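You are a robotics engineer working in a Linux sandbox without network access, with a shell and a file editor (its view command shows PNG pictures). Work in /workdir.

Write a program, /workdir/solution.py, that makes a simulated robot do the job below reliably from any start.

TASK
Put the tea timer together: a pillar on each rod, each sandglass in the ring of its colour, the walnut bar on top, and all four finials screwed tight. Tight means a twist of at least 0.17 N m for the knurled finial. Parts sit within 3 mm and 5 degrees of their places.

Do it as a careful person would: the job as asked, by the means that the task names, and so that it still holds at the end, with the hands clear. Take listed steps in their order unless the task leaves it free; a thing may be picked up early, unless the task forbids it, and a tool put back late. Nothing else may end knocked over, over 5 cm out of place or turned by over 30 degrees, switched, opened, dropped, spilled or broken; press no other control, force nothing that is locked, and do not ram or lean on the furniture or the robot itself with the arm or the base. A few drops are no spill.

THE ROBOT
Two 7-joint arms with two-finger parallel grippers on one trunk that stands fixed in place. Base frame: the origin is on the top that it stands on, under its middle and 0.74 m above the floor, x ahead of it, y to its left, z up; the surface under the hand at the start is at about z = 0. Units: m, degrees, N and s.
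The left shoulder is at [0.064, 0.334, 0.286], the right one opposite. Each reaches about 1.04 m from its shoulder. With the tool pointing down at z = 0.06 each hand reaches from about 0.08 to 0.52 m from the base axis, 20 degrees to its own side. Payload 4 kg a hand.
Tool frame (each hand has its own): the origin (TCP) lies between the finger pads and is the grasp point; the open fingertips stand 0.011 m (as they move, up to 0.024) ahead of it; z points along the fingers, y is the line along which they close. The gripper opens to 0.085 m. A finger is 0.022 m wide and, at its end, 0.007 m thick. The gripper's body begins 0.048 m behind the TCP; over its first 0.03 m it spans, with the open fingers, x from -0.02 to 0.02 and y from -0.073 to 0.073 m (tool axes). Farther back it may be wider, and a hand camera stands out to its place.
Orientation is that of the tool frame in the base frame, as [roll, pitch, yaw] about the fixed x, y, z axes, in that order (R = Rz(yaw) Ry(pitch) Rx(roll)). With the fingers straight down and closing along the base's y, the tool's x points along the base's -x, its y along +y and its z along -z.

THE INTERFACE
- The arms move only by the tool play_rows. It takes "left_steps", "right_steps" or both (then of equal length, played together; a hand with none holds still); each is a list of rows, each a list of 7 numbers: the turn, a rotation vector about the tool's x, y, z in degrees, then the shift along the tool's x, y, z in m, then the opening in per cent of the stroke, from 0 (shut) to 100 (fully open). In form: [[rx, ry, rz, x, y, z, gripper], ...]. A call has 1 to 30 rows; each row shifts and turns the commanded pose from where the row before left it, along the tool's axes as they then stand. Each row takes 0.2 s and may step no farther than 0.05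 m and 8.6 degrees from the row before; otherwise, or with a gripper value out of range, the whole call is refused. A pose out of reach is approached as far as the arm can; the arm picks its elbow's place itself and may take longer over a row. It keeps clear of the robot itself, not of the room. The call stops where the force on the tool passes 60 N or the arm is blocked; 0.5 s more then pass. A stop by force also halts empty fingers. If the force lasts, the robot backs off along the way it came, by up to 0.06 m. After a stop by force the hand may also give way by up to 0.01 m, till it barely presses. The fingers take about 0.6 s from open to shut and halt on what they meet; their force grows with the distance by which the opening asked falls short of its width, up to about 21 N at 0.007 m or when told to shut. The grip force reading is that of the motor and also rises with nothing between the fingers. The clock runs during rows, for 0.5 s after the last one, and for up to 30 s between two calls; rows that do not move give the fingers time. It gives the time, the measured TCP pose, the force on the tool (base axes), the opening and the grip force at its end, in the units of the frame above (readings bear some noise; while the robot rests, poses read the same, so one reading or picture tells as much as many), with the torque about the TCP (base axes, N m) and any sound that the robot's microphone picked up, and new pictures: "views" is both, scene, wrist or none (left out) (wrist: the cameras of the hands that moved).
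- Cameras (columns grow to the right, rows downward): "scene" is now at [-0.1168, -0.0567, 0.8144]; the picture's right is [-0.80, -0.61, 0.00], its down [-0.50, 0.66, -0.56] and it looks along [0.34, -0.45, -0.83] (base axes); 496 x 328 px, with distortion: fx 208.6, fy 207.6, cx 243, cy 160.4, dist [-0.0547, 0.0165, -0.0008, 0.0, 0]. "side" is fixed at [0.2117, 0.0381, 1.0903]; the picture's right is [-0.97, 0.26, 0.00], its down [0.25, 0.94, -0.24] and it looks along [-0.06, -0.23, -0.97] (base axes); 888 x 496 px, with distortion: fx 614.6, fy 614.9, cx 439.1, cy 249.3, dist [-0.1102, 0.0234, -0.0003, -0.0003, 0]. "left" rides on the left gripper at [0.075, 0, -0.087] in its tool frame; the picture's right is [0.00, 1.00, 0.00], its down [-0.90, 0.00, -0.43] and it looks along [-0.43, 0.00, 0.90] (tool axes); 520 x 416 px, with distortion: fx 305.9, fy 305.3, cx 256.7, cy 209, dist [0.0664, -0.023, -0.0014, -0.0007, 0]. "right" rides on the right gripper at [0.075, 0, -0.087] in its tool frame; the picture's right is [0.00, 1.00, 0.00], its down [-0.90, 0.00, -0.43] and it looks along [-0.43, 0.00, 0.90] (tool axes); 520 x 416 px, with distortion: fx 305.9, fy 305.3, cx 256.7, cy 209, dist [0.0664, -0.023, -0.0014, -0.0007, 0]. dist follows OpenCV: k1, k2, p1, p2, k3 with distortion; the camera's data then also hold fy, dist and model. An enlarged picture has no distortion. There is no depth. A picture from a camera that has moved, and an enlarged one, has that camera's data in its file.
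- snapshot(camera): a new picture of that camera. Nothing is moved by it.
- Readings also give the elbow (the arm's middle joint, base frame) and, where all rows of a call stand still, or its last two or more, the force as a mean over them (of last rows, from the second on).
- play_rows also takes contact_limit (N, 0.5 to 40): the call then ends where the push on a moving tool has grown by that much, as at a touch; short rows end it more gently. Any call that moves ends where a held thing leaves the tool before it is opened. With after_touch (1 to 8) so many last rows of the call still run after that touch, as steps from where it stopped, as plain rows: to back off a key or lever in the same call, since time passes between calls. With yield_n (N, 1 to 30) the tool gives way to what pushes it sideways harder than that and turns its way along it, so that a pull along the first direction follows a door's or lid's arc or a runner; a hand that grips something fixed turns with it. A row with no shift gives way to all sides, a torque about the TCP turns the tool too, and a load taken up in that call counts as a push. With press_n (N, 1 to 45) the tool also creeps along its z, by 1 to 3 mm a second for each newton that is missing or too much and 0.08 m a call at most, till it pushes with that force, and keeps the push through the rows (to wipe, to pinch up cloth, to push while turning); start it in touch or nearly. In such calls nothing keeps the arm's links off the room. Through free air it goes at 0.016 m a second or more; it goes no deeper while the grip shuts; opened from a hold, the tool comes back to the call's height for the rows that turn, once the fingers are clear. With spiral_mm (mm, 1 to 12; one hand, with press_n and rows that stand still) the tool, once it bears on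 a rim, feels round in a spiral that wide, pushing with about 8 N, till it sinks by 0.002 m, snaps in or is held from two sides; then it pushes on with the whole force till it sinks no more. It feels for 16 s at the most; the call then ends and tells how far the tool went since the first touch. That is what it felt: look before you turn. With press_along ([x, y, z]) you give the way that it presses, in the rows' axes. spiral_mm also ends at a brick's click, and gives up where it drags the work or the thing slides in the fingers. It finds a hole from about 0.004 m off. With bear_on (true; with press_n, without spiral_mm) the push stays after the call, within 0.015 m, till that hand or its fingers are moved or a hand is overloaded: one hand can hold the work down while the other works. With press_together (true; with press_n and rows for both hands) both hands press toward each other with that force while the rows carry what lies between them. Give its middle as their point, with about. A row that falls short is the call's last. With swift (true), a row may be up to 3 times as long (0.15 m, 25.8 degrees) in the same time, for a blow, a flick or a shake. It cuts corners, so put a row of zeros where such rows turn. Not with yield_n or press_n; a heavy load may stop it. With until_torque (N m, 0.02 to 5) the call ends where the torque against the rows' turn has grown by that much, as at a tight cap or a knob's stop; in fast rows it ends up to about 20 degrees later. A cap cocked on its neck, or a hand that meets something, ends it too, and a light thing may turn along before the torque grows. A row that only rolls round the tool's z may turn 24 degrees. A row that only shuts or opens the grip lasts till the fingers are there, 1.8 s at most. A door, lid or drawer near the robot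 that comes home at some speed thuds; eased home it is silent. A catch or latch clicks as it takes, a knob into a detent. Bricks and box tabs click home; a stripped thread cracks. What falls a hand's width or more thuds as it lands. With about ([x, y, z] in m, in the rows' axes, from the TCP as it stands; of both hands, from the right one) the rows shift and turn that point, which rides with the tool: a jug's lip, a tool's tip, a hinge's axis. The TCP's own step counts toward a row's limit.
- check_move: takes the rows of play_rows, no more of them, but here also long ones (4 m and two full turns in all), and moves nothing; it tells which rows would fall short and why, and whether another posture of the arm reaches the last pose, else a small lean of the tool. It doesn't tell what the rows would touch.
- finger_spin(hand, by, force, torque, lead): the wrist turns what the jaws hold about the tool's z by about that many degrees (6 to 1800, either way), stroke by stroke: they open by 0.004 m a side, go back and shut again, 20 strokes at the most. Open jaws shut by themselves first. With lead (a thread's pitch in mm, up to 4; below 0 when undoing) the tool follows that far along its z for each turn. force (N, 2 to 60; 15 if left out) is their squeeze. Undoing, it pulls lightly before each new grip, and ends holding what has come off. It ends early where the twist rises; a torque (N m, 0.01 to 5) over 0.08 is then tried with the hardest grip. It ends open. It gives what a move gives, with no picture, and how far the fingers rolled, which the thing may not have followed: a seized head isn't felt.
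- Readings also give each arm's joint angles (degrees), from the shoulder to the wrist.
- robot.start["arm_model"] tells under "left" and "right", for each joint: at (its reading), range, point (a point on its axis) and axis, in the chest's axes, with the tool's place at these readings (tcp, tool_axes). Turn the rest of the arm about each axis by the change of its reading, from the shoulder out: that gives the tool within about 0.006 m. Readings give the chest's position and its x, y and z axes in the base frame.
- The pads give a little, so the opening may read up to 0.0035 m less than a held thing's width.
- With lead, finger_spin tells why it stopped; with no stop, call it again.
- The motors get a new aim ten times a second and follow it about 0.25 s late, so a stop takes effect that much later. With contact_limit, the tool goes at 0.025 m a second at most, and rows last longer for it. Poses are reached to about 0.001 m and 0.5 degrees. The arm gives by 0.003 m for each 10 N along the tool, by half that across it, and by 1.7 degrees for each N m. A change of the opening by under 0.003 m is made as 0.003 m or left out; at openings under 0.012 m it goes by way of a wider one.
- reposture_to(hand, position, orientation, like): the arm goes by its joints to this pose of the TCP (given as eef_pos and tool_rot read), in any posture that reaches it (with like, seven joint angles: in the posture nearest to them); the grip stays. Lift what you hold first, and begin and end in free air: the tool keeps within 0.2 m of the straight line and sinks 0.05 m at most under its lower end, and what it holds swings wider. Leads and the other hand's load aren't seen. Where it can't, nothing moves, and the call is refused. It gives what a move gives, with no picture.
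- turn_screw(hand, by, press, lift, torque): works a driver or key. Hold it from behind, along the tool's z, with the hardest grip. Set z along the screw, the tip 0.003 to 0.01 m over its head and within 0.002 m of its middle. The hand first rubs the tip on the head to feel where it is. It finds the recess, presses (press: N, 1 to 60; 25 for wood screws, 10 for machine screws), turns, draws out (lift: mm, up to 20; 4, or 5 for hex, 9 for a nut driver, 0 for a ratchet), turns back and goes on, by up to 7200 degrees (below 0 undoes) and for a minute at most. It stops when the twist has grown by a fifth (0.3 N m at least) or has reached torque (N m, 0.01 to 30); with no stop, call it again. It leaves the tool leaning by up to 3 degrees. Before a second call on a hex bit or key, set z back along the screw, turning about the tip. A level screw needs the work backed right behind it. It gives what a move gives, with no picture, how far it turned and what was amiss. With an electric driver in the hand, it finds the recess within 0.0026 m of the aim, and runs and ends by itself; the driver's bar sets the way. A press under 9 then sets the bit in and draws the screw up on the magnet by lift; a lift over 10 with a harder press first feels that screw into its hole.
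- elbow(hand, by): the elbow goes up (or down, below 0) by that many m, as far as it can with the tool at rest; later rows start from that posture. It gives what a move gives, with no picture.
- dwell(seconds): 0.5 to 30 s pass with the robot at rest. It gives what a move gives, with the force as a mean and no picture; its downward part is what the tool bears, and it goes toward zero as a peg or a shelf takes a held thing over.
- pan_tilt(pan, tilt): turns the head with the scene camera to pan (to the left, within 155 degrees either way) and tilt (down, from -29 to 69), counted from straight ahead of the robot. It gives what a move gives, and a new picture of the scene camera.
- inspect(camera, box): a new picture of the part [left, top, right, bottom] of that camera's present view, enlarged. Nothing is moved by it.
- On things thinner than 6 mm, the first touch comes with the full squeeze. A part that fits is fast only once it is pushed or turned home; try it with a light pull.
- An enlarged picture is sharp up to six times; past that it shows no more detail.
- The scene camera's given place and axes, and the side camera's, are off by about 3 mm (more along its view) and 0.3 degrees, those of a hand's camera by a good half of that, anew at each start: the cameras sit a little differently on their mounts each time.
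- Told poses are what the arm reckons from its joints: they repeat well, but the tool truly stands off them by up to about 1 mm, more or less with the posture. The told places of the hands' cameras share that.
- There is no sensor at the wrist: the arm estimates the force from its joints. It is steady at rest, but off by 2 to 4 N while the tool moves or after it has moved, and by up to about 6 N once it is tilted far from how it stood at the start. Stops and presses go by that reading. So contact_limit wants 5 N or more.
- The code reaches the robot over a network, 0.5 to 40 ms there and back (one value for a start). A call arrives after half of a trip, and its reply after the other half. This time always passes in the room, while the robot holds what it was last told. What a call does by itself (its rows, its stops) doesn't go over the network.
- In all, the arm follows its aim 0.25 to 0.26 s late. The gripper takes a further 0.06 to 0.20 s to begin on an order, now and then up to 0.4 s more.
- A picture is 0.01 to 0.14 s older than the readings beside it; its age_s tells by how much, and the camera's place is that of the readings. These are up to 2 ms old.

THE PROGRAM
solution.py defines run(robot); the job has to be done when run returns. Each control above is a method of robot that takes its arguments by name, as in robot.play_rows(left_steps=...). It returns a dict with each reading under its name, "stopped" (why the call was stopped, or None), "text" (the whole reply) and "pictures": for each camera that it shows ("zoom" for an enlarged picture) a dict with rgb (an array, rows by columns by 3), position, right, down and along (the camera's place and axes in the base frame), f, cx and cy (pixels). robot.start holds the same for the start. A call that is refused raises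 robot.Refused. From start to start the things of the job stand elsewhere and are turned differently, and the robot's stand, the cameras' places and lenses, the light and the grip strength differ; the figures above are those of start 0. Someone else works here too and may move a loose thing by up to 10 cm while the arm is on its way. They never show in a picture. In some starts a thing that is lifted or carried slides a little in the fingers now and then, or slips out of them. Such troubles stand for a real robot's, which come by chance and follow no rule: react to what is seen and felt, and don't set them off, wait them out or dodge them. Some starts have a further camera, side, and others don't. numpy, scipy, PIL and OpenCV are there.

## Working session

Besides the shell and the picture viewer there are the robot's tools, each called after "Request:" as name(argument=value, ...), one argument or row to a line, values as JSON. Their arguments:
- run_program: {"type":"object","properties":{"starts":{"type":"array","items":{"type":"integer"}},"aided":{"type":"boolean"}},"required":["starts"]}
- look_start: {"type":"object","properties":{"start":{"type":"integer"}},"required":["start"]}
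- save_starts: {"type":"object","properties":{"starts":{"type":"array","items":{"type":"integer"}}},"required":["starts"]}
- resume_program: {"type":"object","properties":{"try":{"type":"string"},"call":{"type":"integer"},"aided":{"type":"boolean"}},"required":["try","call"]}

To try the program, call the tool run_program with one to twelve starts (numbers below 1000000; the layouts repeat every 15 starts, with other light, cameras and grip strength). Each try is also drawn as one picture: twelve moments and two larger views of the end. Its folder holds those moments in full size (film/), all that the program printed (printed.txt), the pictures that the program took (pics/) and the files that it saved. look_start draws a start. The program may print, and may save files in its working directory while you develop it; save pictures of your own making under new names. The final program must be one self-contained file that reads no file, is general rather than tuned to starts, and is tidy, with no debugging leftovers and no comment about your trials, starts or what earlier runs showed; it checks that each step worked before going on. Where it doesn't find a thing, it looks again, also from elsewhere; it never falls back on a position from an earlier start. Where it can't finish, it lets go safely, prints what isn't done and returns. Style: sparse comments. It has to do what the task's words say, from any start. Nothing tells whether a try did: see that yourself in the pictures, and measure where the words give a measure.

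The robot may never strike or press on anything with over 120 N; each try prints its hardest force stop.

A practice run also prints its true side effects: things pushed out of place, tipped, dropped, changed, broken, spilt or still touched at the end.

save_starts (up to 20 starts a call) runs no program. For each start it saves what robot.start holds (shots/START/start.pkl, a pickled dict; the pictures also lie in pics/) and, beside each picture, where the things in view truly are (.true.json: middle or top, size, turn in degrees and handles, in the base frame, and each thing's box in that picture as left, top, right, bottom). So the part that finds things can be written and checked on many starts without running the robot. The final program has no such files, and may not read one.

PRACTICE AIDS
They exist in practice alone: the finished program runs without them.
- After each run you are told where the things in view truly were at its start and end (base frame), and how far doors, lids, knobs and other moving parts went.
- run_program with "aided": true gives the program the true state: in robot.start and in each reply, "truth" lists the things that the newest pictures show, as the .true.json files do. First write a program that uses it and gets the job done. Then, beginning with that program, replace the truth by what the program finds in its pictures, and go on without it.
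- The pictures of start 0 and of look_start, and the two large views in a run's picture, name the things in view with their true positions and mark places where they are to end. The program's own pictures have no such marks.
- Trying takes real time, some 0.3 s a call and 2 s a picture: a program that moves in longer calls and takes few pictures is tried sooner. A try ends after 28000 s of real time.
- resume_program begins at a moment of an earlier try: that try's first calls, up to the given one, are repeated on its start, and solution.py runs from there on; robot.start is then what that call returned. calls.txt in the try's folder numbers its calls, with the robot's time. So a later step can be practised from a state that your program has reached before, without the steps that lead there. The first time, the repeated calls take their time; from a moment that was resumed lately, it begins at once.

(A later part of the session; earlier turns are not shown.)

```bash
cd /workdir && tail -n +420 src/g_job.py; cat src/c_plan.py
```

```text
            self.drive.lose(trouble.suspect)
        if self.drive.mishap is not None or not isinstance(trouble, Blocked):
            self.take_stock()

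    def undone(self):
        return [slot.name for slot in self.slots if not slot.done]


def run(robot):
    job = Job(robot)
    try:
        job.assemble()
    except Trouble as trouble:
        print("Stopped:", trouble)
    finally:
        with suppress(Trouble):
            job.let_go()
    print("Not done: " + ", ".join(job.undone()) if job.undone() else "The tea timer is put together.")


# ---------------------------------------------------------------- planning

YAWS = np.radians(np.arange(0, 360, 7.5))
LEANS = np.radians(sorted(range(-180, 180, 10), key=abs))
PAD_DEPTH = {"pillar": 0.013, "glass": 0.007, "bar": 0.001, "finial": 0.020}
TUCKS = np.radians([(0, 100, 80), (-6, 118, 68), (-15, 105, 90), (12, 92, 76), (28, 70, 82), (-28, 110, 98)])
PUSH_ANGLES = np.radians([end + off for end in (0, 180) for off in (0, -12, 12, -25, 25, 90)])
ARM_GAP = 0.026


def open_gap(kind, pose=np.eye(4)):
    return WIDTH[kind] + (0.018 if kind == "bar" else 0.012 if pose[2, 2] > UPRIGHT else 0.007)


def grips(thing):
    """The points at which the thing can be gripped, from the usual one."""
    if thing.kind == "bar":
        return np.outer([0, -0.02, 0.02], [1, 0, 0])
    lower = {"pillar": [-0.03], "glass": [0.004, CAP - HEIGHT["glass"] - 0.004]}.get(thing.kind, [])
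    return np.outer([0] + lower * (not thing.upright), UP)


def tucked(yaws_and_rolls):
    """Postures with the hand drawn up near the shoulder."""
    return np.array([(yaw, a, 0, b, 0, c, roll) for a, b, c in TUCKS for yaw, roll in yaws_and_rolls])


def shortfall(value, wanted):
    """A cost that grows as a margin shrinks, and is endless where there is none."""
    return np.where(value > 0, np.maximum(1 - value / wanted, 0) ** 2, np.inf)


def lowest(balls):
    return (balls[..., 2] - balls[..., 3]).min(-1)


def extent(balls, directions):
    return (balls[..., :2] @ directions + balls[..., 3:]).max(-2)


def sweep(postures):
    """The postures passed on joint moves through the given ones."""
    return np.concatenate([np.linspace(a, b, 2 + int(np.abs(b - a)[:6].max() / 0.04 + abs(b[6] - a[6]) / 0.2))
                           for a, b in zip(postures, postures[1:])])


@dataclass
class Stop:
    """Tool poses from the free air above the things down to a grasp or a set-down."""
    poses: np.ndarray
    cost: float

    def __lt__(self, other):
        return self.cost < other.cost


@dataclass
class Transfer:
    arm: Arm
    grasp: np.ndarray
    pick: Stop
    cost: float


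@dataclass
class Shove:
    arm: Arm
    stop: Stop
    way: np.ndarray
    frees: bool = False


class Space:
    """What the arms must keep clear of: the robot, the things and whatever lies beyond them."""

    def __init__(self, arms, start):
        self.arms = arms
        self.things, self.refused = [], []
        self.trodden = {arm: [] for arm in arms}
        self.clutter = KDTree(np.zeros((0, 3)))
        self.posts = np.concatenate([MAST] + [arm.column for arm in arms])
        self.feet = [cylinder(frame(arm.shoulder * [1, 1, 0]), 0.05, 0.1) for arm in arms] + TRUNK_SOLIDS
        self.robot = np.concatenate([self.posts + [0, 0, 0, 0.02]] + [
            part for arm in arms for part in arm.body(arm.joints(start), hand_balls(STROKE))])
        self.known = self.robot
        self.random = np.random.default_rng(0)
        self.fence(self.robot, np.zeros((0, 3)))

    def fence(self, balls, edges):
        """Keeps the arms among the balls known to be free of walls, and within those table edges where one may stand."""
        self.known = np.concatenate([self.known, balls])
        around = spokes(32)[0][:, :2].T
        walls = edges[extent(self.posts, edges[:, :2].T) < edges[:, 2] - 0.05].T
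        self.normals = np.c_[around, walls[:2]]
        self.bounds = np.r_[extent(self.known, around) + 0.02, np.maximum(walls[2], extent(self.robot, walls[:2]) + 0.005)]

    def other(self, arm):
        return self.arms[1 - self.arms.index(arm)]

    def solids(self, without=()):
        return [solid for thing in self.things if thing not in without for solid in solids_of(thing)]

    @staticmethod
    def thing_gap(balls, solids):
        gap = np.ones(balls.shape[:-2])
        low, high = balls[..., :3].reshape(-1, 3).min(0), balls[..., :3].reshape(-1, 3).max(0)
        for solid in solids:
            middle = -solid[0][:3, 3] @ solid[0][:3, :3]
            if np.linalg.norm(middle - np.clip(middle, low, high)) < np.linalg.norm(solid[1]) + 0.07:
                gap = np.minimum(gap, (solid_distance(solid, balls[..., :3]) - balls[..., 3]).min(-1))
        return gap

    def clutter_gap(self, balls):
        return (self.clutter.query(balls[..., :3], distance_upper_bound=0.15)[0] - balls[..., 3] - 0.012).min(-1, initial=1)

    def fixture_gap(self, balls):
        return np.minimum(ball_distance(balls, self.posts), self.thing_gap(balls, TRUNK_SOLIDS))

    def robot_gap(self, arm, q, hand):
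        """The room left toward the bounds and toward the gaps that the robot keeps to itself."""
        upper, fore, hand = arm.body(q, hand)
        whole = np.concatenate([upper[..., 2:, :], fore, hand], -2)
        own = np.linalg.norm(hand[..., :, None, :3] - upper[..., None, 1:7, :3], axis=-1)
        return np.min([ball_distance(whole, MAST) - 0.008,
                       ball_distance(whole, self.other(arm).column) - 0.021,
                       ball_distance(hand, arm.column) - 0.013,
                       self.thing_gap(hand, TRUNK_SOLIDS),
                       (own - hand[..., 3:] - upper[..., None, 1:7, 3]).min((-1, -2)) - 0.005,
                       (self.bounds - extent(whole, self.normals)).min(-1)], 0)

    def pose_cost(self, arm, poses, gap, solids):
        """The cost of each row of tool poses."""
        q, slack = arm.solve(poses)
        cost = 3 * shortfall(slack.min(-1) - np.radians(1), np.radians(7))
        cost[np.abs(np.diff(q, axis=-2)).max((-1, -2), initial=0) > np.radians(50)] = np.inf
        for other, pose in self.refused:
            cost[(other is arm) & (np.abs(poses - pose).max((-1, -2)) < 0.03).any(-1)] = np.inf
        live = np.isfinite(cost)
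        if not live.any():
            return cost
        q, hand = q[live], hand_balls(gap)
        balls = moved_balls(poses[live], hand)
        room = np.minimum(self.thing_gap(balls, solids + TRUNK_SOLIDS), lowest(balls[..., hand[:, 3] > 0.015, :]))
        extra = 6 * shortfall(np.where(lowest(balls) > 0.0008, room, 0).min(-1) - 0.001, 0.014)
        room = self.robot_gap(arm, q, hand).min(-1)
        extra += 8 * shortfall(room + 0.008, 0.034) + 15 * ramp(room, 0.002, -0.008)
        extra += 12 * shortfall(np.maximum(self.clutter_gap(balls).min(-1) + 0.01, 1e-3), 0.035)
        extra += 6 * shortfall(np.abs(q[..., 5]).min(-1) - np.radians(10), np.radians(20))
        extra += 3 * ramp(ball_distance(np.concatenate(arm.body(q, hand), -2), self.other(arm).raised).min(-1), 0.05, -0.03)
        extra += 8 * ramp(-np.sign(arm.shoulder[1]) * q[..., 0], 1.7, 2.0).max(-1)
        cost[live] += extra + 0.3 * ramp(q[..., 1], 0.4, 1.4).max(-1) + 0.15 * (q[..., 6] ** 2).max(-1) / np.pi
        return cost

    def stops(self, arm, thing, tools, solids, straight):
        """The way down to each of the tool poses at a thing: upright over the last stretch, else along the tool's axis."""
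        gap, load = open_gap(thing.kind, thing.pose), balls_of(thing)
        floor = np.minimum(lowest(moved_balls(tools, hand_balls(gap))), lowest(load))
        rise = np.maximum(CARRY_LEVEL - floor, 0.02)[:, None] * [1, 0.7, 0.4, 0.22, 0]
        back = tools[:, None, :3, 2] / np.minimum(tools[:, None, 2:3, 2], -0.6) * [1, 1, 0]
        stops = [Stop(tool[None], np.inf) for tool in tools]
        steep = np.flatnonzero(tools[:, 2, 2] < -0.48)
        for slant in (0.0, 0.6) if len(steep) else ():
            shifts = (rise[..., None] * UP + slant * np.maximum(rise - straight, 0)[..., None] * back)[steep]
            poses, loads = shifted(tools[steep, None], shifts), moved_balls(frame(shifts), load)
            gaps = self.fixture_gap(loads)
            costs = 3 * shortfall(gaps.min(-1) + np.maximum(0.003 - gaps[:, -1], 0), 0.01)
            if slant:
                gaps = np.where(rise[steep] > straight, self.thing_gap(loads, solids), 1)
                costs += slant + 3 * shortfall(gaps.min(-1) - 0.006, 0.02)
            for i, way, cost in zip(steep, poses, costs + self.pose_cost(arm, poses, gap, solids)):
                stops[i] = min(stops[i], Stop(way, cost))
        return stops

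    @staticmethod
    def spins(kind, pose):
        """The poses of a thing that look the same as this one and can be gripped with the fingers nearly level."""
        if kind == "bar":
            return pose @ frame(rot=turn(2, np.array([0, np.pi])))
        if pose[2, 2] > UPRIGHT:
            return frame(apply(pose, HEIGHT[kind] * UP) - HEIGHT[kind] * UP, turn(2, YAWS))
        across = unit(np.cross(UP, pose[:3, 2]))
        level = frame(pose[:3, 3], np.stack([np.cross(across, pose[:3, 2]), across, pose[:3, 2]], 1))
        ends = [level] + [level @ frame((0, 0, HEIGHT[kind]), turn(1, np.pi))] * (kind == "pillar")
        cant = (WIDTH[kind] / 2 - 0.0055) / (open_gap(kind, pose) / 2 + FINGER)
        return np.concatenate([end @ frame(rot=turn(2, np.add([0, -cant, cant], half))) for end in ends for half in (0, np.pi)])

    @staticmethod
    def grasp(kind, spin, lean, along):
        """The thing's pose in the tool frame for one way of gripping it."""
        axes, tip = tool_axes(0, lean), fingertips(WIDTH[kind])
        pads = along + (HEIGHT[kind] - PAD_DEPTH[kind]) * UP
        tool = spin @ frame(pads - axes[:, 2] * (tip - 0.019), axes)
        corners = apply(tool, [(x, 0, tip) for x in (-0.011, 0.011)])
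        floor = max(lowest(moved_balls(spin, load_balls(kind))) - 0.008 * (kind == "bar"), 0)
        lift = floor + 0.0018 + abs(tool[2, 1]) * (open_gap(kind, spin) / 2 + FINGER) - corners[:, 2].min()
        if lift > 0:
            share, up = 0.5 + 0.5 * min(abs(tool[2, 0]) / 0.85, 1), unit(UP - tool[2, 1] * tool[:3, 1])
            miss = apply(spin, pads) - corners[np.argsort(corners[:, 2])].T @ [share, 1 - share]
            tool = shifted(tool, miss + (lift / up[2] - miss @ up) * up)
        return inverse(tool) @ spin

    def picks(self, thing, lean, along):
        """For each arm and grasp, the best way to take the thing."""
        spins, solids = self.spins(thing.kind, thing.pose), self.solids([thing])
        grasps = np.array([self.grasp(thing.kind, spin, lean, along) for spin in spins[:1 if thing.upright else None]])
        palm = np.array([ball for ball in hand_balls(WIDTH[thing.kind]) if ball[3] > 0.015])
        gaps = ball_distance(moved_balls(grasps, load_balls(thing.kind)), palm)
        for arm in self.arms:
            stops = self.stops(arm, thing, spins @ inverse(grasps), solids, 0.04 if thing.kind == "pillar" else 0.02)
            for grasp, gap, stop in zip(grasps, gaps, [min(stops)] if thing.upright else stops):
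                if gap > 0.003:
                    yield Transfer(arm, grasp, stop, stop.cost + 3 * (abs(stop.poses[0, 2, 1]) > 0.05))

    def place(self, arm, thing, grasp, goal):
        """The best way to set a held thing down at the goal."""
        tools = self.spins(thing.kind, goal) @ inverse(grasp)
        lifts = np.clip(0.001 - lowest(moved_balls(tools, hand_balls(open_gap(thing.kind, goal)))), 0, 0.004)
        stops = self.stops(arm, replace(thing, pose=goal), shifted(tools, np.outer(lifts, UP)), self.solids([thing]), 1.0)
        return min(Stop(stop.poses, stop.cost + 3000 * lift) for stop, lift in zip(stops, lifts))

    def transfers(self, thing, goals, limit=np.inf):
        """For each goal, the cheapest way to bring the thing there in one grip, or None."""
        best, bars = [None] * len(goals), np.full(len(goals), limit, float)
        for lean in LEANS:
            for along in grips(thing):
                price = 0.3 * (lean != 0) + 25 * np.abs(along).sum() + (lean / np.radians(25 if thing.upright else 60)) ** 2
                for pick in self.picks(thing, lean, along) if price < bars.max(initial=0) else []:
                    for i in np.flatnonzero(price + pick.cost < bars):
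                        cost = price + pick.cost + self.place(pick.arm, thing, pick.grasp, goals[i]).cost
                        if cost < bars[i]:
                            best[i], bars[i] = replace(pick, cost=cost), cost
        return best

    @staticmethod
    def pushers(height):
        """Pairs of poses of the shut hand over the floor: clear of a face of that height at x = 0, and with its tips on it."""
        leans = np.radians([0, -12, 12, -25, 25, -40, 40, -55, 55])
        axes = turn(1, leans)[:, None, None] @ turn(0, leans[:-2])[:, None] @ tool_axes(YAWS[::4])
        tools = frame(-fingertips(0) * axes[..., 2], axes)[axes[..., 2, 2] < -0.5]
        tools = shifted(tools, np.outer(0.0025 - lowest(moved_balls(tools, hand_balls(0))), UP))
        x, _, z, radius = moved_balls(tools, hand_balls(0)).T
        fronts = np.stack([np.where(z - radius < height, x + radius, -1).max(0) + 0.007,
                           np.where(z < 0.013, x + radius, -1).max(0)], 1)
        return shifted(tools[:, None], fronts[..., None] * [-1, 0, 0])[np.ptp(fronts, axis=1) < 0.04]

    def shoves(self, thing):
        """Ways to push a thing aside with the shut fingers."""
        balls, solids = balls_of(thing), self.solids([thing])
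        axis, pushers = thing.pose[:3, 2 * (thing.kind != "bar")], self.pushers(2 * balls[0, 3])
        for angle in np.arctan2(axis[1], axis[0]) + (YAWS[::3] if thing.kind == "finial" else PUSH_ANGLES):
            way, across, _ = turn(2, angle).T
            hindmost = balls[balls[:, :3] @ way < (balls[:, :3] @ way).min() + 0.001, :3]
            rear, side = hindmost.mean(0) - balls[0, 3] * way, max(np.ptp(hindmost @ across) / 2, 0.006)
            tools = frame((*rear[:2], max(lowest(balls), 0)), turn(2, angle)) @ np.repeat(pushers, [3, 4], axis=1)
            tools = np.concatenate([shifted(tools, off * across) for off in (0, -side, side)])
            prices = 4 * (1 + tools[:, 0, 2, 2]) + np.repeat([0, 100 * side, 100 * side], len(pushers))
            for length in (0.025, 0.05, 0.1, 0.15, 0.2):
                gaps = self.thing_gap(balls + np.linspace(0, length * np.r_[way, 0], 15)[:, None], solids + self.feet)
                if gaps.min() < min(gaps[0], 0) - 0.003:
                    break
                poses = shifted(tools, [CARRY_LEVEL * UP, 0.08 * UP, *np.linspace(0, length * way, 5)])
                costs = np.array([self.pose_cost(arm, poses, 0.0, solids) for arm in self.arms]) + prices
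                k, i = np.unravel_index(costs.argmin(), costs.shape)
                if not np.isfinite(costs[k, i]):
                    break
                yield Shove(self.arms[k], Stop(poses[i], costs[k, i] + 20 * length), length * way)
                live = np.isfinite(costs).any(0)
                tools, prices = tools[live], prices[live]

    @staticmethod
    def rolls(arm, points, angles):
        """Upright tool poses at the points, with the wrist's last joint at each of the angles."""
        out = points - arm.shoulder
        return frame(points[..., None, :], tool_axes(np.arctan2(out[..., 1], out[..., 0])[..., None] - angles))

    def wrenches(self, arm, finial):
        """The way down to a finial on its rod, and the angle through which the hand can turn it at a time."""
        grasp, step = self.grasp("finial", frame(), 0.0, 0.0), np.radians(10)
        tools = self.rolls(arm, finial.at + inverse(grasp)[:3, 3], np.arange(-12, 13) * step)
        solids = self.solids([finial] + [thing for thing in self.things if thing.kind == "bar"])
        costs = self.pose_cost(arm, shifted(tools[:, None], [0.05 * UP, -0.005 * UP]), open_gap("finial"), solids)
        spans = [(costs[i:i + n + 1].max() + 30 / n, i, n) for n in range(5, 17) for i in range(len(costs) - n)]
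        cost, first, count = min(spans)
        return Stop(shifted(tools[first], [0.05 * UP, 0 * UP]), cost), count * step

    def lookouts(self, arm, point, mount):
        """Tool poses, the best first, from which the hand's camera has the point before it."""
        leans, reaches = np.radians([0, -17, 20, -35, 35, -55]), np.array([0.3, 0.37, 0.46])
        yaw, lean, reach = [values.ravel() for values in np.meshgrid(YAWS[::4], leans, reaches)]
        axes = tool_axes(yaw, lean)
        ahead = apply(mount, reach[:, None] * unit(np.array([0, -0.15, 1])))
        poses = frame(point - (axes @ ahead[..., None])[..., 0], axes)
        sights = balls_along((poses @ mount)[:, :3, 3], np.broadcast_to(point, (len(poses), 3)), 0.01, 12)
        costs = self.pose_cost(arm, poses[:, None], STROKE, self.solids()) + 4 * reach + lean ** 2
        costs += 3 * (self.fixture_gap(sights[:, :-1]) < 0)
        costs[lowest(moved_balls(poses, hand_balls(STROKE))) < CARRY_LEVEL] = np.inf
        return [Stop(poses[i:i + 1], costs[i]) for i in np.argsort(costs) if np.isfinite(costs[i])]

    def margins(self, arm, q, hand, solids, others):
        """For each posture, the room toward the robot, the things, the clutter, the other arm and the ground."""
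        body = arm.body(q, hand)
        return np.stack([self.robot_gap(arm, q, hand), self.thing_gap(body[2], solids) - 0.005, self.clutter_gap(body[2]),
                         ball_distance(np.concatenate(body, -2)[..., 1:, :], others) - ARM_GAP,
                         lowest(body[2]) - CARRY_LEVEL + 0.025], -1)

    def route(self, arm, start, end, hand, solids, others):
        """Postures that lead from start to end with room to spare, or None."""
        ends = np.array([start, end])
        at_ends = self.margins(arm, ends, hand, solids, others) - 0.002
        if at_ends[1, 3] < -0.007:
            return None

        def clear(q, wanted):
            away = np.abs(q[:, None] - ends)[..., :6].max(-1)
            needed = np.minimum((at_ends + 0.08 * away[..., None]).min(1), wanted)
            return (self.margins(arm, q, hand, solids, others) >= needed).all(-1)

        def linked(a, b, wanted):
            q = sweep([a, b])
            return clear(q[::4], wanted).all() and clear(q, wanted).all()

        spread = np.array([0.3, 0.3, 0, 0.35, 0.12, 0.3, 0.9]) * np.linspace(0.15, 1.8, 700)[:, None]
        hubs = np.array([*self.trodden[arm][:-9:-1], *tucked(np.linspace(start, end, 3)[:, [0, 6]])])
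        for wanted in (0.012, 0.002, np.array([0.002, 0.002, -0.02, 0.002, 0.002])):
            if linked(start, end, wanted):
                return [start, end]
            vias = start + self.random.uniform(size=(700, 1)) * (end - start) + self.random.normal(size=(700, 7)) * spread
            vias = vias[(arm.slack(vias) > 0.02) & (arm.forward(vias)[2][:, 2, 2] < -0.45)]
            vias, trees = vias[clear(vias, wanted)], [[[start]], [[end]]]
            for via in [*vias[:25], *hubs[clear(hubs, wanted)], *vias[25:110]]:
                branches = []
                for tree in trees:
                    nearest = sorted(tree[1:], key=lambda branch: np.abs(branch[-1] - via).sum())[:2]
                    branch = next((b for b in tree[:1] + nearest if linked(b[-1], via, wanted)), None)
                    if branch:
                        branches.append(branch)
                        tree.append(branch + [via])
                if len(branches) == 2:
                    return branches[0] + [via] + branches[1][::-1]
        return None

    def parkings(self, arm, now, hand, avoid, spare):
        """Postures that leave room for the balls to avoid, and if possible for the spare ones; the best first."""
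        q = tucked([(yaw, roll) for yaw in np.radians(np.arange(-130, 131, 10)) for roll in (np.clip(now[6], -2.3, 2.3), 0)])
        room = self.robot_gap(arm, q, hand)
        q, room = q[room > 0.003], room[room > 0.003]
        bodies = np.concatenate(arm.body(q, hand), -2)[:, 2:]
        cost = 2 * shortfall(room, 0.04) + 0.3 * np.abs(q - now).max(-1)
        cost += 8 * shortfall(np.array([ball_distance(body, avoid) for body in bodies]) - ARM_GAP, 0.06)
        cost += 4 * ramp(np.array([ball_distance(body, spare) for body in bodies]), 0.07, -0.07)
        return [q[i] for i in np.argsort(cost)[:5] if np.isfinite(cost[i])]
```

```bash
cd /workdir && cat src/d_drive.py; cat ed.py x3.py; ls runs | tail -30
```

```text
# ---------------------------------------------------------------- driving the robot

class Blocked(Trouble):
    """The arm cannot take the planned way."""


class Driver:
    """Moves the arms and keeps track of what they were told and what they hold."""

    def __init__(self, robot, space):
        self.robot, self.space, self.reading = robot, space, robot.start
        self.aim = {arm: self.tool(arm) for arm in space.arms}
        self.opening = {arm: 100.0 for arm in space.arms}
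        self.held, self.mishap = {}, None

    def call(self, control, **arguments):
        try:
            reply = getattr(self.robot, control)(**arguments)
        except self.robot.Refused as refusal:
            raise Blocked(f"{control} was refused: {refusal}") from None
        if "left_eef_pos" in reply:
            self.reading = reply
        return reply

    def tool(self, arm):
        rot = Rotation.from_euler("xyz", self.reading[arm.name + "_tool_rot"], degrees=True)
        return frame(self.reading[arm.name + "_eef_pos"], rot.as_matrix())

    def gap(self, arm):
        return self.reading[arm.name + "_finger_gap"]

    def hand(self, arm):
        balls = hand_balls(self.gap(arm))
        if arm in self.held:
            thing, grasp = self.held[arm]
            balls = np.concatenate([balls, moved_balls(grasp, load_balls(thing.kind))])
        return balls

    def balls(self, arm):
        return np.concatenate(arm.body(arm.joints(self.reading), self.hand(arm)))

    def check_hold(self, arm):
        if arm in self.held:
            thing, grasp = self.held[arm]
            thing.pose = self.tool(arm) @ grasp
            if self.gap(arm) < 0.008 or "left the tool" in (self.reading["stopped"] or ""):
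                del self.held[arm]
                self.lose(thing)
                raise Trouble(f"the {thing.name} slipped out of the fingers")

    def lose(self, thing):
        self.space.things.remove(thing)
        self.mishap = thing.middle * [1, 1, 0]

    def steps(self, arm, poses, pace):
        """Rows that lead through the poses, and the pose that each of them ends at."""
        rows, ends, at = [], [], self.aim[arm]
        for pose in poses:
            spin = Rotation.from_matrix(at[:3, :3].T @ pose[:3, :3]).as_rotvec()
            way = pose[:3, 3] - at[:3, 3]
            count = int(max(np.linalg.norm(way) / pace, np.linalg.norm(spin) / 0.1)) + 1
            for _ in range(count):
                step = np.r_[at[:3, :3].T @ way, spin] / count
                rows.append([*np.degrees(step[3:]).tolist(), *step[:3].tolist(), self.opening[arm]])
                at = at @ nudge(step)
                ends.append(at)
        return rows, ends

    def can_follow(self, arm, poses):
        rows = self.steps(arm, poses, 0.045)[0][:30]
        return "short" not in self.call("check_move", **{arm.name + "_steps": rows})["text"]

    def follow(self, arm, poses, pace=0.025, touch=None):
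        """Moves in straight lines through the poses; tells whether it got to the last unhindered."""
        rows, ends = self.steps(arm, poses, pace)
        options = {"contact_limit": touch} if touch else {}
        for first in range(0, len(rows), 30):
            reply = self.call("play_rows", **{arm.name + "_steps": rows[first:first + 30]}, **options)
            trail = np.array([self.aim[arm]] + ends[first:first + 30])
            self.aim[arm] = trail[-1]
            if reply["stopped"]:
                on_trail = "measured one" not in reply["stopped"]
                self.aim[arm] = nearest_on(trail, self.tool(arm)) if on_trail else self.tool(arm)
            self.check_hold(arm)
            if reply["stopped"]:
                return False
        return True

    def glide(self, arm, poses):
        """Moves gently through what should be free air."""
        if not self.follow(arm, poses, 0.01, touch=12):
            self.space.refused.append((arm, poses[0]))
            raise Trouble(f"the {arm.name} hand met something on its way")

    def miss(self, arm, pose):
        return pose[:3, 3] - self.tool(arm)[:3, 3]

    def settle(self, arm, pose, within=0.0004):
        """Trims the aim until the tool stands at the pose."""
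        for _ in range(3):
            miss = self.miss(arm, pose)
            if np.hypot(*miss[:2]) < within:
                break
            self.follow(arm, [shifted(self.aim[arm], 0.7 * np.clip(miss, -0.003, 0.003))])

    def grip(self, arm, gap):
        self.opening[arm] = float(np.clip(100 * gap / STROKE, 0, 100))
        self.call("play_rows", **{arm.name + "_steps": [[0, 0, 0, 0, 0, 0, self.opening[arm]]]})

    def check_width(self, arm, kind, suspect=None):
        if abs(self.gap(arm) + 0.001 - WIDTH[kind]) > 0.004:
            raise Trouble(f"the fingers did not close on the {kind}", suspect)

    def release(self, arm, gap):
        self.held.pop(arm, None)
        self.grip(arm, gap)

    def feel_in(self, arm):
        """Feels round for the hole under the held thing."""
        self.call("play_rows", **{arm.name + "_steps": [[0] * 7] * 3}, press_n=8, spiral_mm=3,
                  press_along=(-self.aim[arm][2, :3]).tolist())
        self.aim[arm] = self.tool(arm)
        self.check_hold(arm)

    def roll(self, arm, angle):
        """Rolls the hand about its own axis."""
        count = int(abs(angle) / 0.4) + 1
        row = [0, 0, np.degrees(angle) / count, 0, 0, 0, self.opening[arm]]
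        if self.call("play_rows", **{arm.name + "_steps": [row] * count})["stopped"]:
            self.aim[arm] = self.tool(arm)
            raise Trouble(f"the {arm.name} hand could not turn")
        self.aim[arm] = self.aim[arm] @ frame(rot=turn(2, angle))

    def roll_back(self, arm, pose):
        """Rolls the open, upright hand anticlockwise to the pose."""
        self.roll(arm, 0.5 - (heading(pose) - heading(self.aim[arm]) + 0.5) % (2 * np.pi))
        self.follow(arm, [pose])

    def wind(self, arm, pose, angle, dip=0.0):
        """One quick clockwise stroke on a finial, with the fingers lower than the pose by dip."""
        self.roll_back(arm, pose)
        if dip:
            self.follow(arm, [shifted(pose, -dip * UP)])
        self.grip(arm, 0)
        self.check_width(arm, "finial")
        self.roll(arm, angle)
        self.grip(arm, open_gap("finial"))
        if dip:
            self.follow(arm, [shifted(self.aim[arm], dip * UP)])

    def twist(self, arm, pose, angle, torque):
        """One clockwise stroke that feels the twist; tells whether it rose to the torque."""
        self.roll_back(arm, pose)
        reply = self.call("finger_spin", hand=arm.name, by=np.degrees(angle), torque=torque)
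        self.aim[arm], self.opening[arm] = self.tool(arm), 100 * self.gap(arm) / STROKE
        return "torque" in (reply["stopped"] or "")

    def rise(self, arm):
        """Takes the hand and its load straight up out of the things."""
        balls = moved_balls(self.aim[arm], self.hand(arm))
        up = CARRY_LEVEL - lowest(balls)
        if up > 0.01:
            self.follow(arm, [shifted(self.aim[arm], up * UP)], touch=15)

    def repose(self, arm, q, pose=None):
        pose = arm.forward(q)[2] if pose is None else pose
        angles = Rotation.from_matrix(pose[:3, :3]).as_euler("xyz", degrees=True)
        reply = self.call("reposture_to", hand=arm.name, position=pose[:3, 3].tolist(),
                          orientation=angles.tolist(), like=np.degrees(q * arm.signs).tolist())
        self.aim[arm] = self.tool(arm) if reply["stopped"] else pose
        self.check_hold(arm)
        if reply["stopped"]:
            self.space.refused.append((arm, pose))
            raise Trouble(reply["stopped"])

    def way_to(self, arm, q):
        space = self.space
        solids = space.solids([self.held[arm][0]] if arm in self.held else [])
        return space.route(arm, arm.joints(self.reading), q, self.hand(arm), solids, self.balls(space.other(arm)))

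    def go(self, arm, path, pose=None):
        """Goes through the postures in legs short enough for the tool to keep near a straight line and a load to tip little."""
        postures = []
        self.space.trodden[arm] += path[:-1]
        for a, b in zip(path, path[1:]):
            tipping = np.linalg.norm(np.subtract(*arm.forward(np.array([a, b]))[2][:, 2, :3])) * (arm in self.held)
            postures += list(np.linspace(a, b, 2 + int(max(np.abs(b - a)[:6].max(), 3 * tipping)))[1:])
        for q in postures[:-1]:
            self.repose(arm, q)
        self.repose(arm, postures[-1], pose)

    def park(self, arm, avoid, spare):
        avoid = np.concatenate([avoid, self.balls(self.space.other(arm))])
        for q in self.space.parkings(arm, arm.joints(self.reading), self.hand(arm), avoid, spare):
            path = self.way_to(arm, q)
            if path:
                self.go(arm, path)
                return True
        return False

    def bulk(self, arm, postures):
        return np.concatenate(arm.body(np.array(postures), self.hand(arm)), -2).reshape(-1, 4)

    def make_room(self, arm, poses, anyway=False):
        """Has the other arm make way if it stands near the way through these poses."""
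        other, stations = self.space.other(arm), arm.solve(poses)[0]
        avoid, spare = self.bulk(arm, stations), self.bulk(arm, sweep([arm.joints(self.reading), *stations])[::3])
        if anyway or ball_distance(self.balls(other)[2:], spare) < ARM_GAP + 0.025:
            if not self.park(other, avoid, spare):
                self.park(arm, other.column, other.column + [0.15, 0, 0.1, 0.3])
                self.park(other, avoid, spare)

    def travel(self, arm, poses):
        """Goes through the free air to the first pose, with room for the rest."""
        q = arm.solve(poses[0])[0]
        for anyway in (False, True):
            self.make_room(arm, poses, anyway)
            path = self.way_to(arm, q)
            if path:
                return self.go(arm, path, poses[0])
        raise Blocked(f"the {arm.name} arm has no clear way")


def nearest_on(trail, pose):
    """The pose on a trail of poses that lies nearest to the given one."""
    starts, ways = trail[:-1, :3, 3], np.diff(trail[:, :3, 3], axis=0)
    shares = np.clip(((pose[:3, 3] - starts) * ways).sum(1) / np.maximum((ways ** 2).sum(1), 1e-12), 0, 1)
    points = starts + shares[:, None] * ways
    k = np.linalg.norm(points - pose[:3, 3], axis=1).argmin()
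    return frame(points[k], trail[k + int(shares[k] > 0.5), :3, :3])
def sub(f,a,b):
    f='/workdir/'+(f if '/' in f or f.endswith('.py') else {'a':'src/a_base.py','b':'src/b_arm.py','c':'src/c_plan.py','d':'src/d_drive.py','e':'src/e_sight.py','f':'src/f_eyes.py','g':'src/g_job.py'}[f])
    s=open(f).read(); assert s.count(a)==1,(f,a,s.count(a)); open(f,'w').write(s.replace(a,b))
def span(f,a,b,new):
    """replace from the start of a up to (not including) b"""
    f='/workdir/'+(f if '/' in f or f.endswith('.py') else {'a':'src/a_base.py','b':'src/b_arm.py','c':'src/c_plan.py','d':'src/d_drive.py','e':'src/e_sight.py','f':'src/f_eyes.py','g':'src/g_job.py'}[f])
    s=open(f).read(); assert s.count(a)==1,(f,a,s.count(a)); i=s.index(a); j=s.index(b,i+1) if b else len(s); open(f,'w').write(s[:i]+new+s[j:])

# ---- DEV: deliberate drops, to practise finding and picking up fallen parts
CHANCE, MAX_REC, MAX_CH, MAX_T = dict(pillar=.7, glass=.12, bar=.15, finial=.45), 60, 200, 3300
_bring, _advance, _screw, _follow, _recover2 = Job.bring, Job.advance, Job.screw, Driver.follow, Job.recover
DEV.update(drops=[], given_up=[], fails=0)
def rng_of(d):
    if 'rng' not in DEV: DEV['rng'] = np.random.default_rng(int(d.robot.start['pictures']['scene']['rgb'].sum()))
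    return DEV['rng']
def drop(d, arm, way, note):
    t = d.held[arm][0]; d.opening[arm] = 100 * (WIDTH[t.kind] + 0.008) / STROKE; g = d.held.pop(arm)
    _follow(d, arm, [shifted(d.aim[arm], way)]); d.held[arm] = g; d.grip(arm, 0); log('EVENT INJECT', t.name, note, d.tool(arm)[:3, 3].round(2))
    DEV['drops'].append(t.kind[0]); DEV['fails'] = 0; d.check_hold(arm)
def follow(d, arm, poses, *a, **k):
    if DEV['tag'] == 'take' and arm in d.held:
        rng = rng_of(d); DEV['due'] = rng.uniform() < CHANCE[d.held[arm][0].kind] * (0.5 if DEV.get('again') else 1); DEV['again'] = True
        if DEV['due'] and rng.uniform() < 0.3:
            DEV['due'] = False; _follow(d, arm, poses[:-1]); drop(d, arm, (poses[-1] - poses[-2])[:3, 3], 'lift')
    return _follow(d, arm, poses, *a, **k)
def bring(s, arm, slot, spot):
    d, t = s.drive, s.drive.held[arm][0]
    if slot and DEV.get('due'):
        DEV['due'] = False; u = np.clip(rng_of(d).uniform(0, 1.05), 0, 1)
        stop = s.space.place(arm, t, d.held[arm][1], s.goal(slot)); d.make_room(arm, stop.poses)
        path = d.way_to(arm, arm.solve(stop.poses[0])[0])
        if path:
            Q = sweep(path); k = int(u * (len(Q) - 1))
            if k: d.go(arm, [Q[0]] + [q for q in path[1:-1] if np.abs(Q[:k] - q).sum(1).min() < 1e-9] + [Q[k]])
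            way = (arm.forward(Q[min(k + 6, len(Q) - 1)])[2] - arm.forward(Q[k])[2])[:3, 3] * [1, 1, 0]
            drop(d, arm, unit(way) * min(np.linalg.norm(way), .06), round(u, 2))
    r = _bring(s, arm, slot, spot)
    if slot: DEV['again'] = False
    return r
def screw(s, slot): slot.done = True
_loose = Job.loose
def loose(s, kind): return [t for t in _loose(s, kind) if t not in DEV['given_up']]
def recover(s, t):
    DEV['fails'] += 1
    if DEV['fails'] > 7 or DEV['fails'] > 2 and str(t).startswith('no '):
        pending = [x for x in s.slots if not x.done]; L = s.loose(pending[0].kind); bad = [x for x in L if not x.upright] or L[:len(L) == sum(x.kind == pending[0].kind for x in pending)]
        log('EVENT GIVEUP', t); DEV['drops'].append(f"!{DEV['n']}"); DEV['fails'] = 0; s.let_go()
        if pending[0].kind == 'bar': raise KeyError('bar given up')
        key = (bad[0].kind, bad[0].colour) if bad else [k for k in s.eyes.missing() if k[0] == pending[0].kind][0]
        if bad: DEV['given_up'].append(bad[0])
        else: WANTED[key] -= 1
        s.slots.remove([x for x in pending if (x.kind, x.colour) == key][-1]); s.drive.mishap = None
        return
    _recover2(s, t)
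def assemble(s):
    s.eyes.search(); s.base = s.eyes.known("base")[0]
    for arm in s.space.arms: s.eyes.calibrate(arm, s.base)
    trouble = None
    try:
        while s.drive.reading['time_s'] < MAX_T:
            try:
                if trouble: s.recover(trouble); trouble = None
                if not s.advance(): return
            except Trouble as e: trouble = e
    finally: print('DROPS', ' '.join(DEV['drops'])); DEV['events'][:] = []
Job.bring, Job.screw, Job.loose, Job.recover, Job.assemble, Driver.follow = bring, screw, loose, recover, assemble, follow
030_start106
030_start107
030_start108
030_start109
030_start110
030_start111
031_start120
031_start121
031_start122
031_start123
031_start124
031_start126
031_start128
031_start129
031_start131
031_start132
031_start133
031_start134
032_start135
032_start136
032_start137
032_start138
032_start140
032_start141
032_start142
032_start143
032_start144
032_start145
032_start146
032_start147
```

```bash
cd /workdir && cat tail.py; cat ev.py lg.py dv.py; ls runs/032_start136 runs/032_start136/pics | head -20; python3 ev.py 032_start136 400 | cut -c1-200 | tail -30
```

```text
# ================================================================ DEV TAIL
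import pickle, time, traceback, functools
np.set_printoptions(precision=4, suppress=True, linewidth=200)
LOG = open('log.txt', 'w'); SHOTS = []; DEV = dict(n=0, depth=0, tag='', truth=None, job=None, events=[])
def log(*a): print('  ' * DEV['depth'] + ' '.join(str(x) for x in a), file=LOG, flush=True)
def event(*a): DEV['events'].append(f"{DEV['n']}:" + ' '.join(str(x) for x in a)); log('EVENT', *a)
def brief(x):
    if isinstance(x, Thing): return f"<{x.name} {x.at.round(4)} tilt {np.degrees(np.arccos(np.clip(x.pose[2,2],-1,1))):.1f} yaw {np.degrees(heading(x.pose)):.1f} sc {x.score:.2f}/{x.seen:.2f}>"
    if isinstance(x, Arm): return x.name
    if isinstance(x, Transfer): return f"plan({x.arm.name},cost {x.cost:.1f},lean {np.degrees(np.arccos(-x.pick.poses[-1][2,2].clip(-1,1))):.0f})"
    if isinstance(x, Stop): return f"stop({x.poses[-1][:3,3].round(3)},cost {x.cost:.1f})"
    if isinstance(x, Shove): return f'shove({x.arm.name},{x.way[:2].round(3)},cost {x.stop.cost:.1f},{x.frees})'
    if isinstance(x, Slot): return f"slot({x.kind},{x.seat[0]})"
    if isinstance(x, View): return f"view{getattr(x,'no','')}"
    if isinstance(x, np.ndarray): return str(x[..., :3, 3].reshape(-1, 3)[-1].round(4)) if x.shape[-2:] == (4, 4) else str(x.round(4)) if x.size < 8 else '[..]'
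    if isinstance(x, (list, tuple)): return '(' + ', '.join(map(brief, x[:6])) + ')'
    if isinstance(x, float): return f'{x:.4f}'
    return '' if callable(x) else str(x)
def traced(owner, name, opening=True, show=lambda r: True):
    f = owner[name] if isinstance(owner, dict) else getattr(owner, name)
    def g(*a, **k):
        args = ', '.join(brief(x) for x in a[0 if isinstance(owner, dict) else 1:]); t0 = time.process_time()
        if opening: log(f'> {name}({args})')
        DEV['depth'] += 1; old = DEV['tag']; DEV['tag'] = name
        try: r = f(*a, **k)
        except Trouble as e:
            DEV['depth'] -= 1; log(f'< {name} raised {e!r}')
            if not getattr(e, 'told', 0): e.told = 1; event(type(e).__name__, str(e)[:110])
            raise
        finally: DEV['tag'] = old
        DEV['depth'] -= 1; dt = time.process_time() - t0
        if (r is not None or not opening) and show(r): log(f"< {name}{'' if opening else '('+args+')'} = {brief(r)}" + (f' [{dt:.1f}s]' if dt > 1 else ''))
        return r
    if isinstance(owner, dict): owner[name] = g
    else: setattr(owner, name, g)
_call = Driver.call
def call(s, control, **a):
    try: r = _call(s, control, **a)
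    except Blocked as e: log('REFUSED', control, a if control != 'play_rows' else '', e); raise
    DEV['n'] += 1
    h = 'left' if ('left_steps' in a or a.get('hand') == 'left') else 'right'
    ex = [l for l in r['text'].split('\n') if not l.startswith(('time_s', 'left_', 'right_', 'chest', 'head', 'left joints', 'right joints'))]
    if 'left_eef_pos' in r:
        log(DEV['n'], control, h[0], r['time_s'], r[h + '_eef_pos'], r[h + '_tool_rot'], 'F', r[h + '_ft_force'], 'T', r[h + '_torque'][2], 'gap', r[h + '_finger_gap'], 'gf', r[h + '_gripper_force'], {k: round(float(v), 2) for k, v in a.items() if k in ('contact_limit', 'by', 'torque', 'spiral_mm')} or '', ex or '', r[h + '_joint angles'] if control in ('reposture_to', 'finger_spin') else '')
        if 'spiral_mm' in a: event('spiral')
    elif control == 'check_move' and 'short' in r['text']: log(DEV['n'], control, ex)
    if r.get('truth') is not None: DEV['truth'] = r['truth']
    return r
Driver.call = call
_view = Eyes.view
def view(s, camera, picture):
    v = _view(s, camera, picture); v.no = len(SHOTS); d = s.drive
    ok, jpg = cv2.imencode('.jpg', np.ascontiguousarray(picture['rgb'][..., ::-1]), [cv2.IMWRITE_JPEG_QUALITY, 94, cv2.IMWRITE_JPEG_SAMPLING_FACTOR, cv2.IMWRITE_JPEG_SAMPLING_FACTOR_444])
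    SHOTS.append(dict(n=DEV['n'], tag=DEV['tag'], camera=camera, png=jpg, pic={k: x for k, x in picture.items() if k != 'rgb'}, balls=v.balls, solids=v.solids, gain=np.median(s.gains[camera], 0), correction=s.corrections[camera].copy(), truth=DEV['truth'],
        things=[(t.kind, t.pose.copy(), t.colour) for t in s.space.things], held={a.name: (t.kind, t.colour, g) for a, (t, g) in d.held.items()}, tools={a.name: d.tool(a) for a in s.space.arms}))
    log(f"view{v.no} call {DEV['n']} {camera}"); return v
Eyes.view = view
_track = Eyes.track
def track(s, v, t):
    before = t.pose; f = refit(v, t, s.space.solids([t]), 0.004); r = _track(s, v, t); d = t.at - before[:3, 3]
    log(f"track {t.name} {r} sc {f.score:.2f}/{f.seen:.2f} at {t.at.round(4)} d {(d*1e3).round(1)} tilt {np.degrees(np.arccos(t.pose[2,2].clip(-1,1))):.1f}" + (f" yaw {np.degrees(heading(t.pose)):.2f}" if t.kind in ('base', 'bar', 'holder') else ''))
    if np.linalg.norm(d) > 0.015: event('moved', t.name, before[:3, 3].round(3), d.round(3))
    return r
Eyes.track = track
_gauge, _in_fingers = Eyes.gauge, in_fingers
def in_fingers(*a):
    DEV['held'] = _in_fingers(*a); return DEV['held']
def gauge(s, arm):
    t, g0 = s.drive.held[arm]; r = _gauge(s, arm); g = s.drive.held[arm][1]; f = DEV['held']
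    d = (g - g0)[:3, 3] * 1e3; rot = np.degrees(Rotation.from_matrix(g[:3, :3] @ g0[:3, :3].T).as_rotvec())
    log(f"gauge {t.name} {r} sc {f.score:.2f}/{f.seen:.2f} foot {(g[:3,3]*1e3).round(1)} d {d.round(1)} rot {rot.round(1)}", true_near(t.middle, t.kind, 1))
    if np.linalg.norm(d) > 2.5 or np.abs(rot).max() > 3 or not r: event('gauge', t.name, r, d.round(1), rot.round(0))
    return r
Eyes.gauge = gauge
_cal = Eyes.calibrate
def calibrate(s, arm, base):
    _cal(s, arm, base); c = s.corrections[arm.name]; log('correction', arm.name, (c[:3, 3] * 1e3).round(2), np.degrees(Rotation.from_matrix(c[:3, :3]).as_rotvec()).round(2), brief(base))
Eyes.calibrate = calibrate
_take_in = Eyes.take_in
def take_in(s, v):
    old = list(s.space.things); t0 = time.process_time(); _take_in(s, v)
    for t in s.space.things:
        if t not in old: log('NEW', brief(t))
    log('missing', s.missing(), 'clutter', s.space.clutter.n, f'[{time.process_time()-t0:.1f}s]')
Eyes.take_in = take_in
_lower = Job.lower
def lower(s, arm, end):
    r = _lower(s, arm, end); log('lowered', r, s.drive.held[arm][0].kind, (s.drive.miss(arm, end()) * -1e3).round(1))
    if r > SEATED: event('jam', s.drive.held[arm][0].name, round(r * 1e3, 1))
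    return r
Job.lower = lower
def true_yaw(d, arm):
    if DEV['truth'] is None: return ''
    T = _call(d, 'snapshot', camera=arm.name).get('truth') or []; DEV['n'] += 1; p = d.tool(arm)[:3, 3]
    return [(t['yaw'], t['centre'][2]) for t in T if 'finial' in t['name'] and np.hypot(*(p - t['centre'])[:2]) < 0.02] + [t['yaw'] for t in T if 'timer base' in t['name']]
_twist, _wind = Driver.twist, Driver.wind
def twist(s, arm, pose, angle, torque):
    a = true_yaw(s, arm); r = _twist(s, arm, pose, angle, torque); log('TWIST', arm.name, torque, r, round(s.reading['fingers rolled']), a, true_yaw(s, arm)); DEV['tw'] = DEV.get('tw', '') + (f'{torque} ' if r else '.'); return r
def wind(s, arm, pose, angle, dip=0.0):
    _wind(s, arm, pose, angle, dip)
    if dip: log('PRESSED', true_yaw(s, arm))
Driver.twist, Driver.wind = twist, wind
for n in ('choose', 'take', 'put', 'insert', 'confirm', 'screw', 'doubt', 'sight_base', 'recover', 'let_go', 'approach', 'push', 'best_shove', 'set_aside'): traced(Job, n)
for n in ('search', 'look_at', 'calibrate', 'rummage'): traced(Eyes, n)
_fit_all, _piece = fit_all, Eyes.piece_together
def fit_all(*a):
    DEV['un'].append(_fit_all(*a)); return DEV['un'][-1]
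def piece_together(s, views, kind, colour, near, mark):
    n = len(s.space.things); DEV['un'] = []; _piece(s, views, kind, colour, near, mark); thing = Thing(kind, None, colour)
    r = s.space.things[-1] if len(s.space.things) > n else max(DEV['un'], key=lambda t: t.score, default=None)
    log('UNEARTH', thing.name, [v.no for v in views], near.round(3), 'YES' if len(s.space.things) > n else 'no', r and f"sc {r.score:.2f} tilt {np.degrees(np.arccos(r.pose[2,2].clip(-1,1))):.0f}", true_near(r.middle if r else near, thing.kind))
Eyes.piece_together = piece_together
def true_near(p, kind, digits=0):
    T = [t for t in DEV['truth'] or [] if {'glass': 'sandglass', 'bar': 'top bar', 'pillar': 'brass pillar'}.get(kind, kind) in t['name']]
    t = min(T, key=lambda t: np.linalg.norm(p - t['centre']), default=None)
    return t and f"true {t['centre']} tilt {t['tilt']} yaw {t['yaw']} err {((p - t['centre']) * 1e3).round(digits)}"

for n in ('park',): traced(Driver, n)
traced(Driver, 'way_to', False, lambda r: r is None or len(r) > 2)
_recover, _choose = Job.recover, Job.choose
def recover(s, t):
    DEV['rec'] = DEV.get('rec', 0) + 1
    if DEV['rec'] > MAX_REC or s.drive.reading['time_s'] > 3600: raise KeyError('DEV GUARD ' + str(t))
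    _recover(s, t)
def choose(s, loose, slots):
    DEV['ch'] = DEV.get('ch', 0) + 1
    if DEV['ch'] > MAX_CH: raise KeyError('DEV GUARD too many choices')
    return _choose(s, loose, slots)
Job.recover, Job.choose, MAX_REC, MAX_CH = recover, choose, 8, 36
_run = run
def run(robot):
    if NO_SIDE: robot.start['pictures'].pop('side', None)
    try: _run(robot)
    except Exception: log(traceback.format_exc()); print(traceback.format_exc()[-700:])
    finally:
        pickle.dump(SHOTS, open('shots.pkl', 'wb')); print('calls', DEV['n'], 'cpu', round(time.process_time()), DEV.get('tw', '')); print('; '.join(DEV['events'])[:700])
NO_SIDE = False
import re,sys
# ev.py RUN [from_call [to_call]] : compact story of a run
run=sys.argv[1]; lo,hi=(list(map(int,sys.argv[2:]))+[0,99999][len(sys.argv)-2:])[:2]; n=0; v=''; last=None
for l in open(f'/workdir/runs/{run}/log.txt'):
    l=re.sub(r'\s+',' ',l).strip(); l=re.sub(r'(\d\.\d{3})\d+',r'\1',l).replace('[ ','[')
    m=re.match(r'(\d+) [a-z_]+ [lr] ',l) or re.match(r'view\d+ call (\d+)',l)
    if m: n=int(m[1])
    if l.startswith('view'): v=l.split()[0][4:]
    if lo<=n<=hi and re.match(r'NEW|EVENT|< choose =|> rummage|< best_shove|UNEARTH|REFUSED|> doubt|track .* False',l):
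        l=l.replace('< choose = ','C').replace('EVENT ','E ')[:170]
        if l!=last: print(n,'v'+v,l)
        last=l
import re,sys
# lg.py RUN from to [regex-exclude] : compact raw log
run,lo,hi=sys.argv[1],int(sys.argv[2]),int(sys.argv[3]); n=0; ex=sys.argv[4] if len(sys.argv)>4 else r'^track.*True|^missing|^view|look_at|^< way_to.*= \('
for l in open(f'/workdir/runs/{run}/log.txt'):
    l=re.sub(r'\s+',' ',l).strip(); l=re.sub(r'(\d\.\d{3})\d+',r'\1',l).replace('[ ','[')
    m=re.match(r'(\d+) [a-z_]+ [lr] ',l) or re.match(r'view\d+ call (\d+)',l)
    if m: n=int(m[1])
    if lo<=n<=hi and not re.search(ex,l): print(re.sub(r' T \S+| gf \S+|, ',' ',l).replace('play_rows','P').replace('reposture_to','R')[:135])
"""dev viewer: load(dir) -> list of shots; V(x) -> View; TH(x) -> things"""
from lib import *
def load(d): return pickle.load(open((d if d.startswith('/') else f'/workdir/runs/{d}')+'/shots.pkl','rb'))
def V(x):
    v=View(dict(x['pic'],rgb=cv2.imdecode(x['png'],1)[...,::-1]),x['balls'],x['solids'],x['gain'],x['correction']); v.slack=20*("dist" not in x["pic"] and x["camera"]!="scene"); return v
def TH(x): return [Thing(k,p,c) for k,p,c in x['things']]
def save(ims,cols=2,out='pics/a.png'):
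    h=max(i.shape[0] for i in ims); w=max(i.shape[1] for i in ims); rows=-(-len(ims)//cols); M=np.zeros((rows*h,cols*w,3),np.uint8)
    for k,i in enumerate(ims): M[k//cols*h:k//cols*h+i.shape[0],k%cols*w:k%cols*w+i.shape[1]]=i
    Image.fromarray(M).save('/workdir/'+out)
def main():
    S=load(sys.argv[1]); ims=[]
    for a in sys.argv[2:]:
        mode=a.lstrip('0123456789-'); x=S[int(a[:len(a)-len(mode)])]; v=V(x)
        im=classes(v) if 'c' in mode else np.clip(v.rgb,0,255).astype(np.uint8) if 'r' in mode else draw(v,TH(x),k=2 if 'z' in mode else 1)
        if im.shape[1]>1100: im=cv2.resize(im,None,fx=1040/im.shape[1],fy=1040/im.shape[1],interpolation=cv2.INTER_AREA)
        ims.append(cv2.putText(np.ascontiguousarray(im),f"{a} {x['tag']} {x['camera']}",(4,14),0,.45,(255,255,0),1))
    save(ims,min(len(ims),3 if ims[0].shape[1]<600 else 2))
def refence(sp,g): sp.fence(np.reshape([(*t.middle,.13 if t.upright else min(g.depth(t),.2)) for t in sp.things],(-1,4)),g.edges())
def rebuild(run,i,S=None):
    """Space and Ground as at shot i"""
    S=S or load(run); st=start(int(run.split('start')[1])%15); sp=Space([Arm(h,st) for h in('left','right')],st); g=Ground(sp)
    mapped=[k for k in range(i+1) if S[k]['tag'] in('search','calibrate','rummage','look_at')]
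    for k in mapped:
        v=V(S[k]); sp.things=TH(S[min(k+1,len(S)-1)])
        if S[k]['camera']=='side': g.reset()
        g.vote(v); g.add(v); refence(sp,g)
    sp.things=TH(S[i]); sp.clutter=KDTree(g.clutter()); return sp,g
if __name__=='__main__': main()
runs/032_start136:
calls.txt
film
film.png
log.txt
pics
printed.txt
shots.pkl
solution.py

runs/032_start136/pics:
000_left.json
000_left.png
000_right.json
000_right.png
000_scene.json
000_scene.png
000_side.json
000_side.png
001_side.json
549 v169 E Trouble the finial could not be brought over its place
549 v169 E Trouble the finial could not be set down
549 v169 E GIVEUP the finial could not be set down
549 v169 E Trouble the finial could not be brought over its place
549 v169 E Trouble the finial could not be set down
549 v169 E Trouble the finial could not be brought over its place
549 v169 E Trouble the finial could not be set down
549 v169 E Trouble the finial could not be brought over its place
549 v169 E Trouble the finial could not be set down
549 v169 E Trouble the finial could not be brought over its place
549 v169 E Trouble the finial could not be set down
549 v169 E Trouble the finial could not be brought over its place
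549 v169 E Trouble the finial could not be set down
549 v169 E Trouble the finial could not be brought over its place
549 v169 E Trouble the finial could not be set down
549 v169 E Trouble the finial could not be brought over its place
549 v169 E Trouble the finial could not be set down
549 v169 E Trouble the finial could not be brought over its place
549 v169 E Trouble the finial could not be set down
549 v169 E GIVEUP the finial could not be set down
549 v169 E Trouble the finial could not be brought over its place
549 v169 E Trouble the finial could not be set down
549 v169 E Trouble the finial could not be brought over its place
549 v169 E Trouble the finial could not be set down
549 v169 E Trouble the finial could not be brought over its place
549 v169 E Trouble the finial could not be set down
549 v169 E Trouble the finial could not be brought over its place
549 v169 E Trouble the finial could not be set down
549 v169 E Trouble the finial could not be brought over its place
549 v169 E Trouble the finial could not be set down
```

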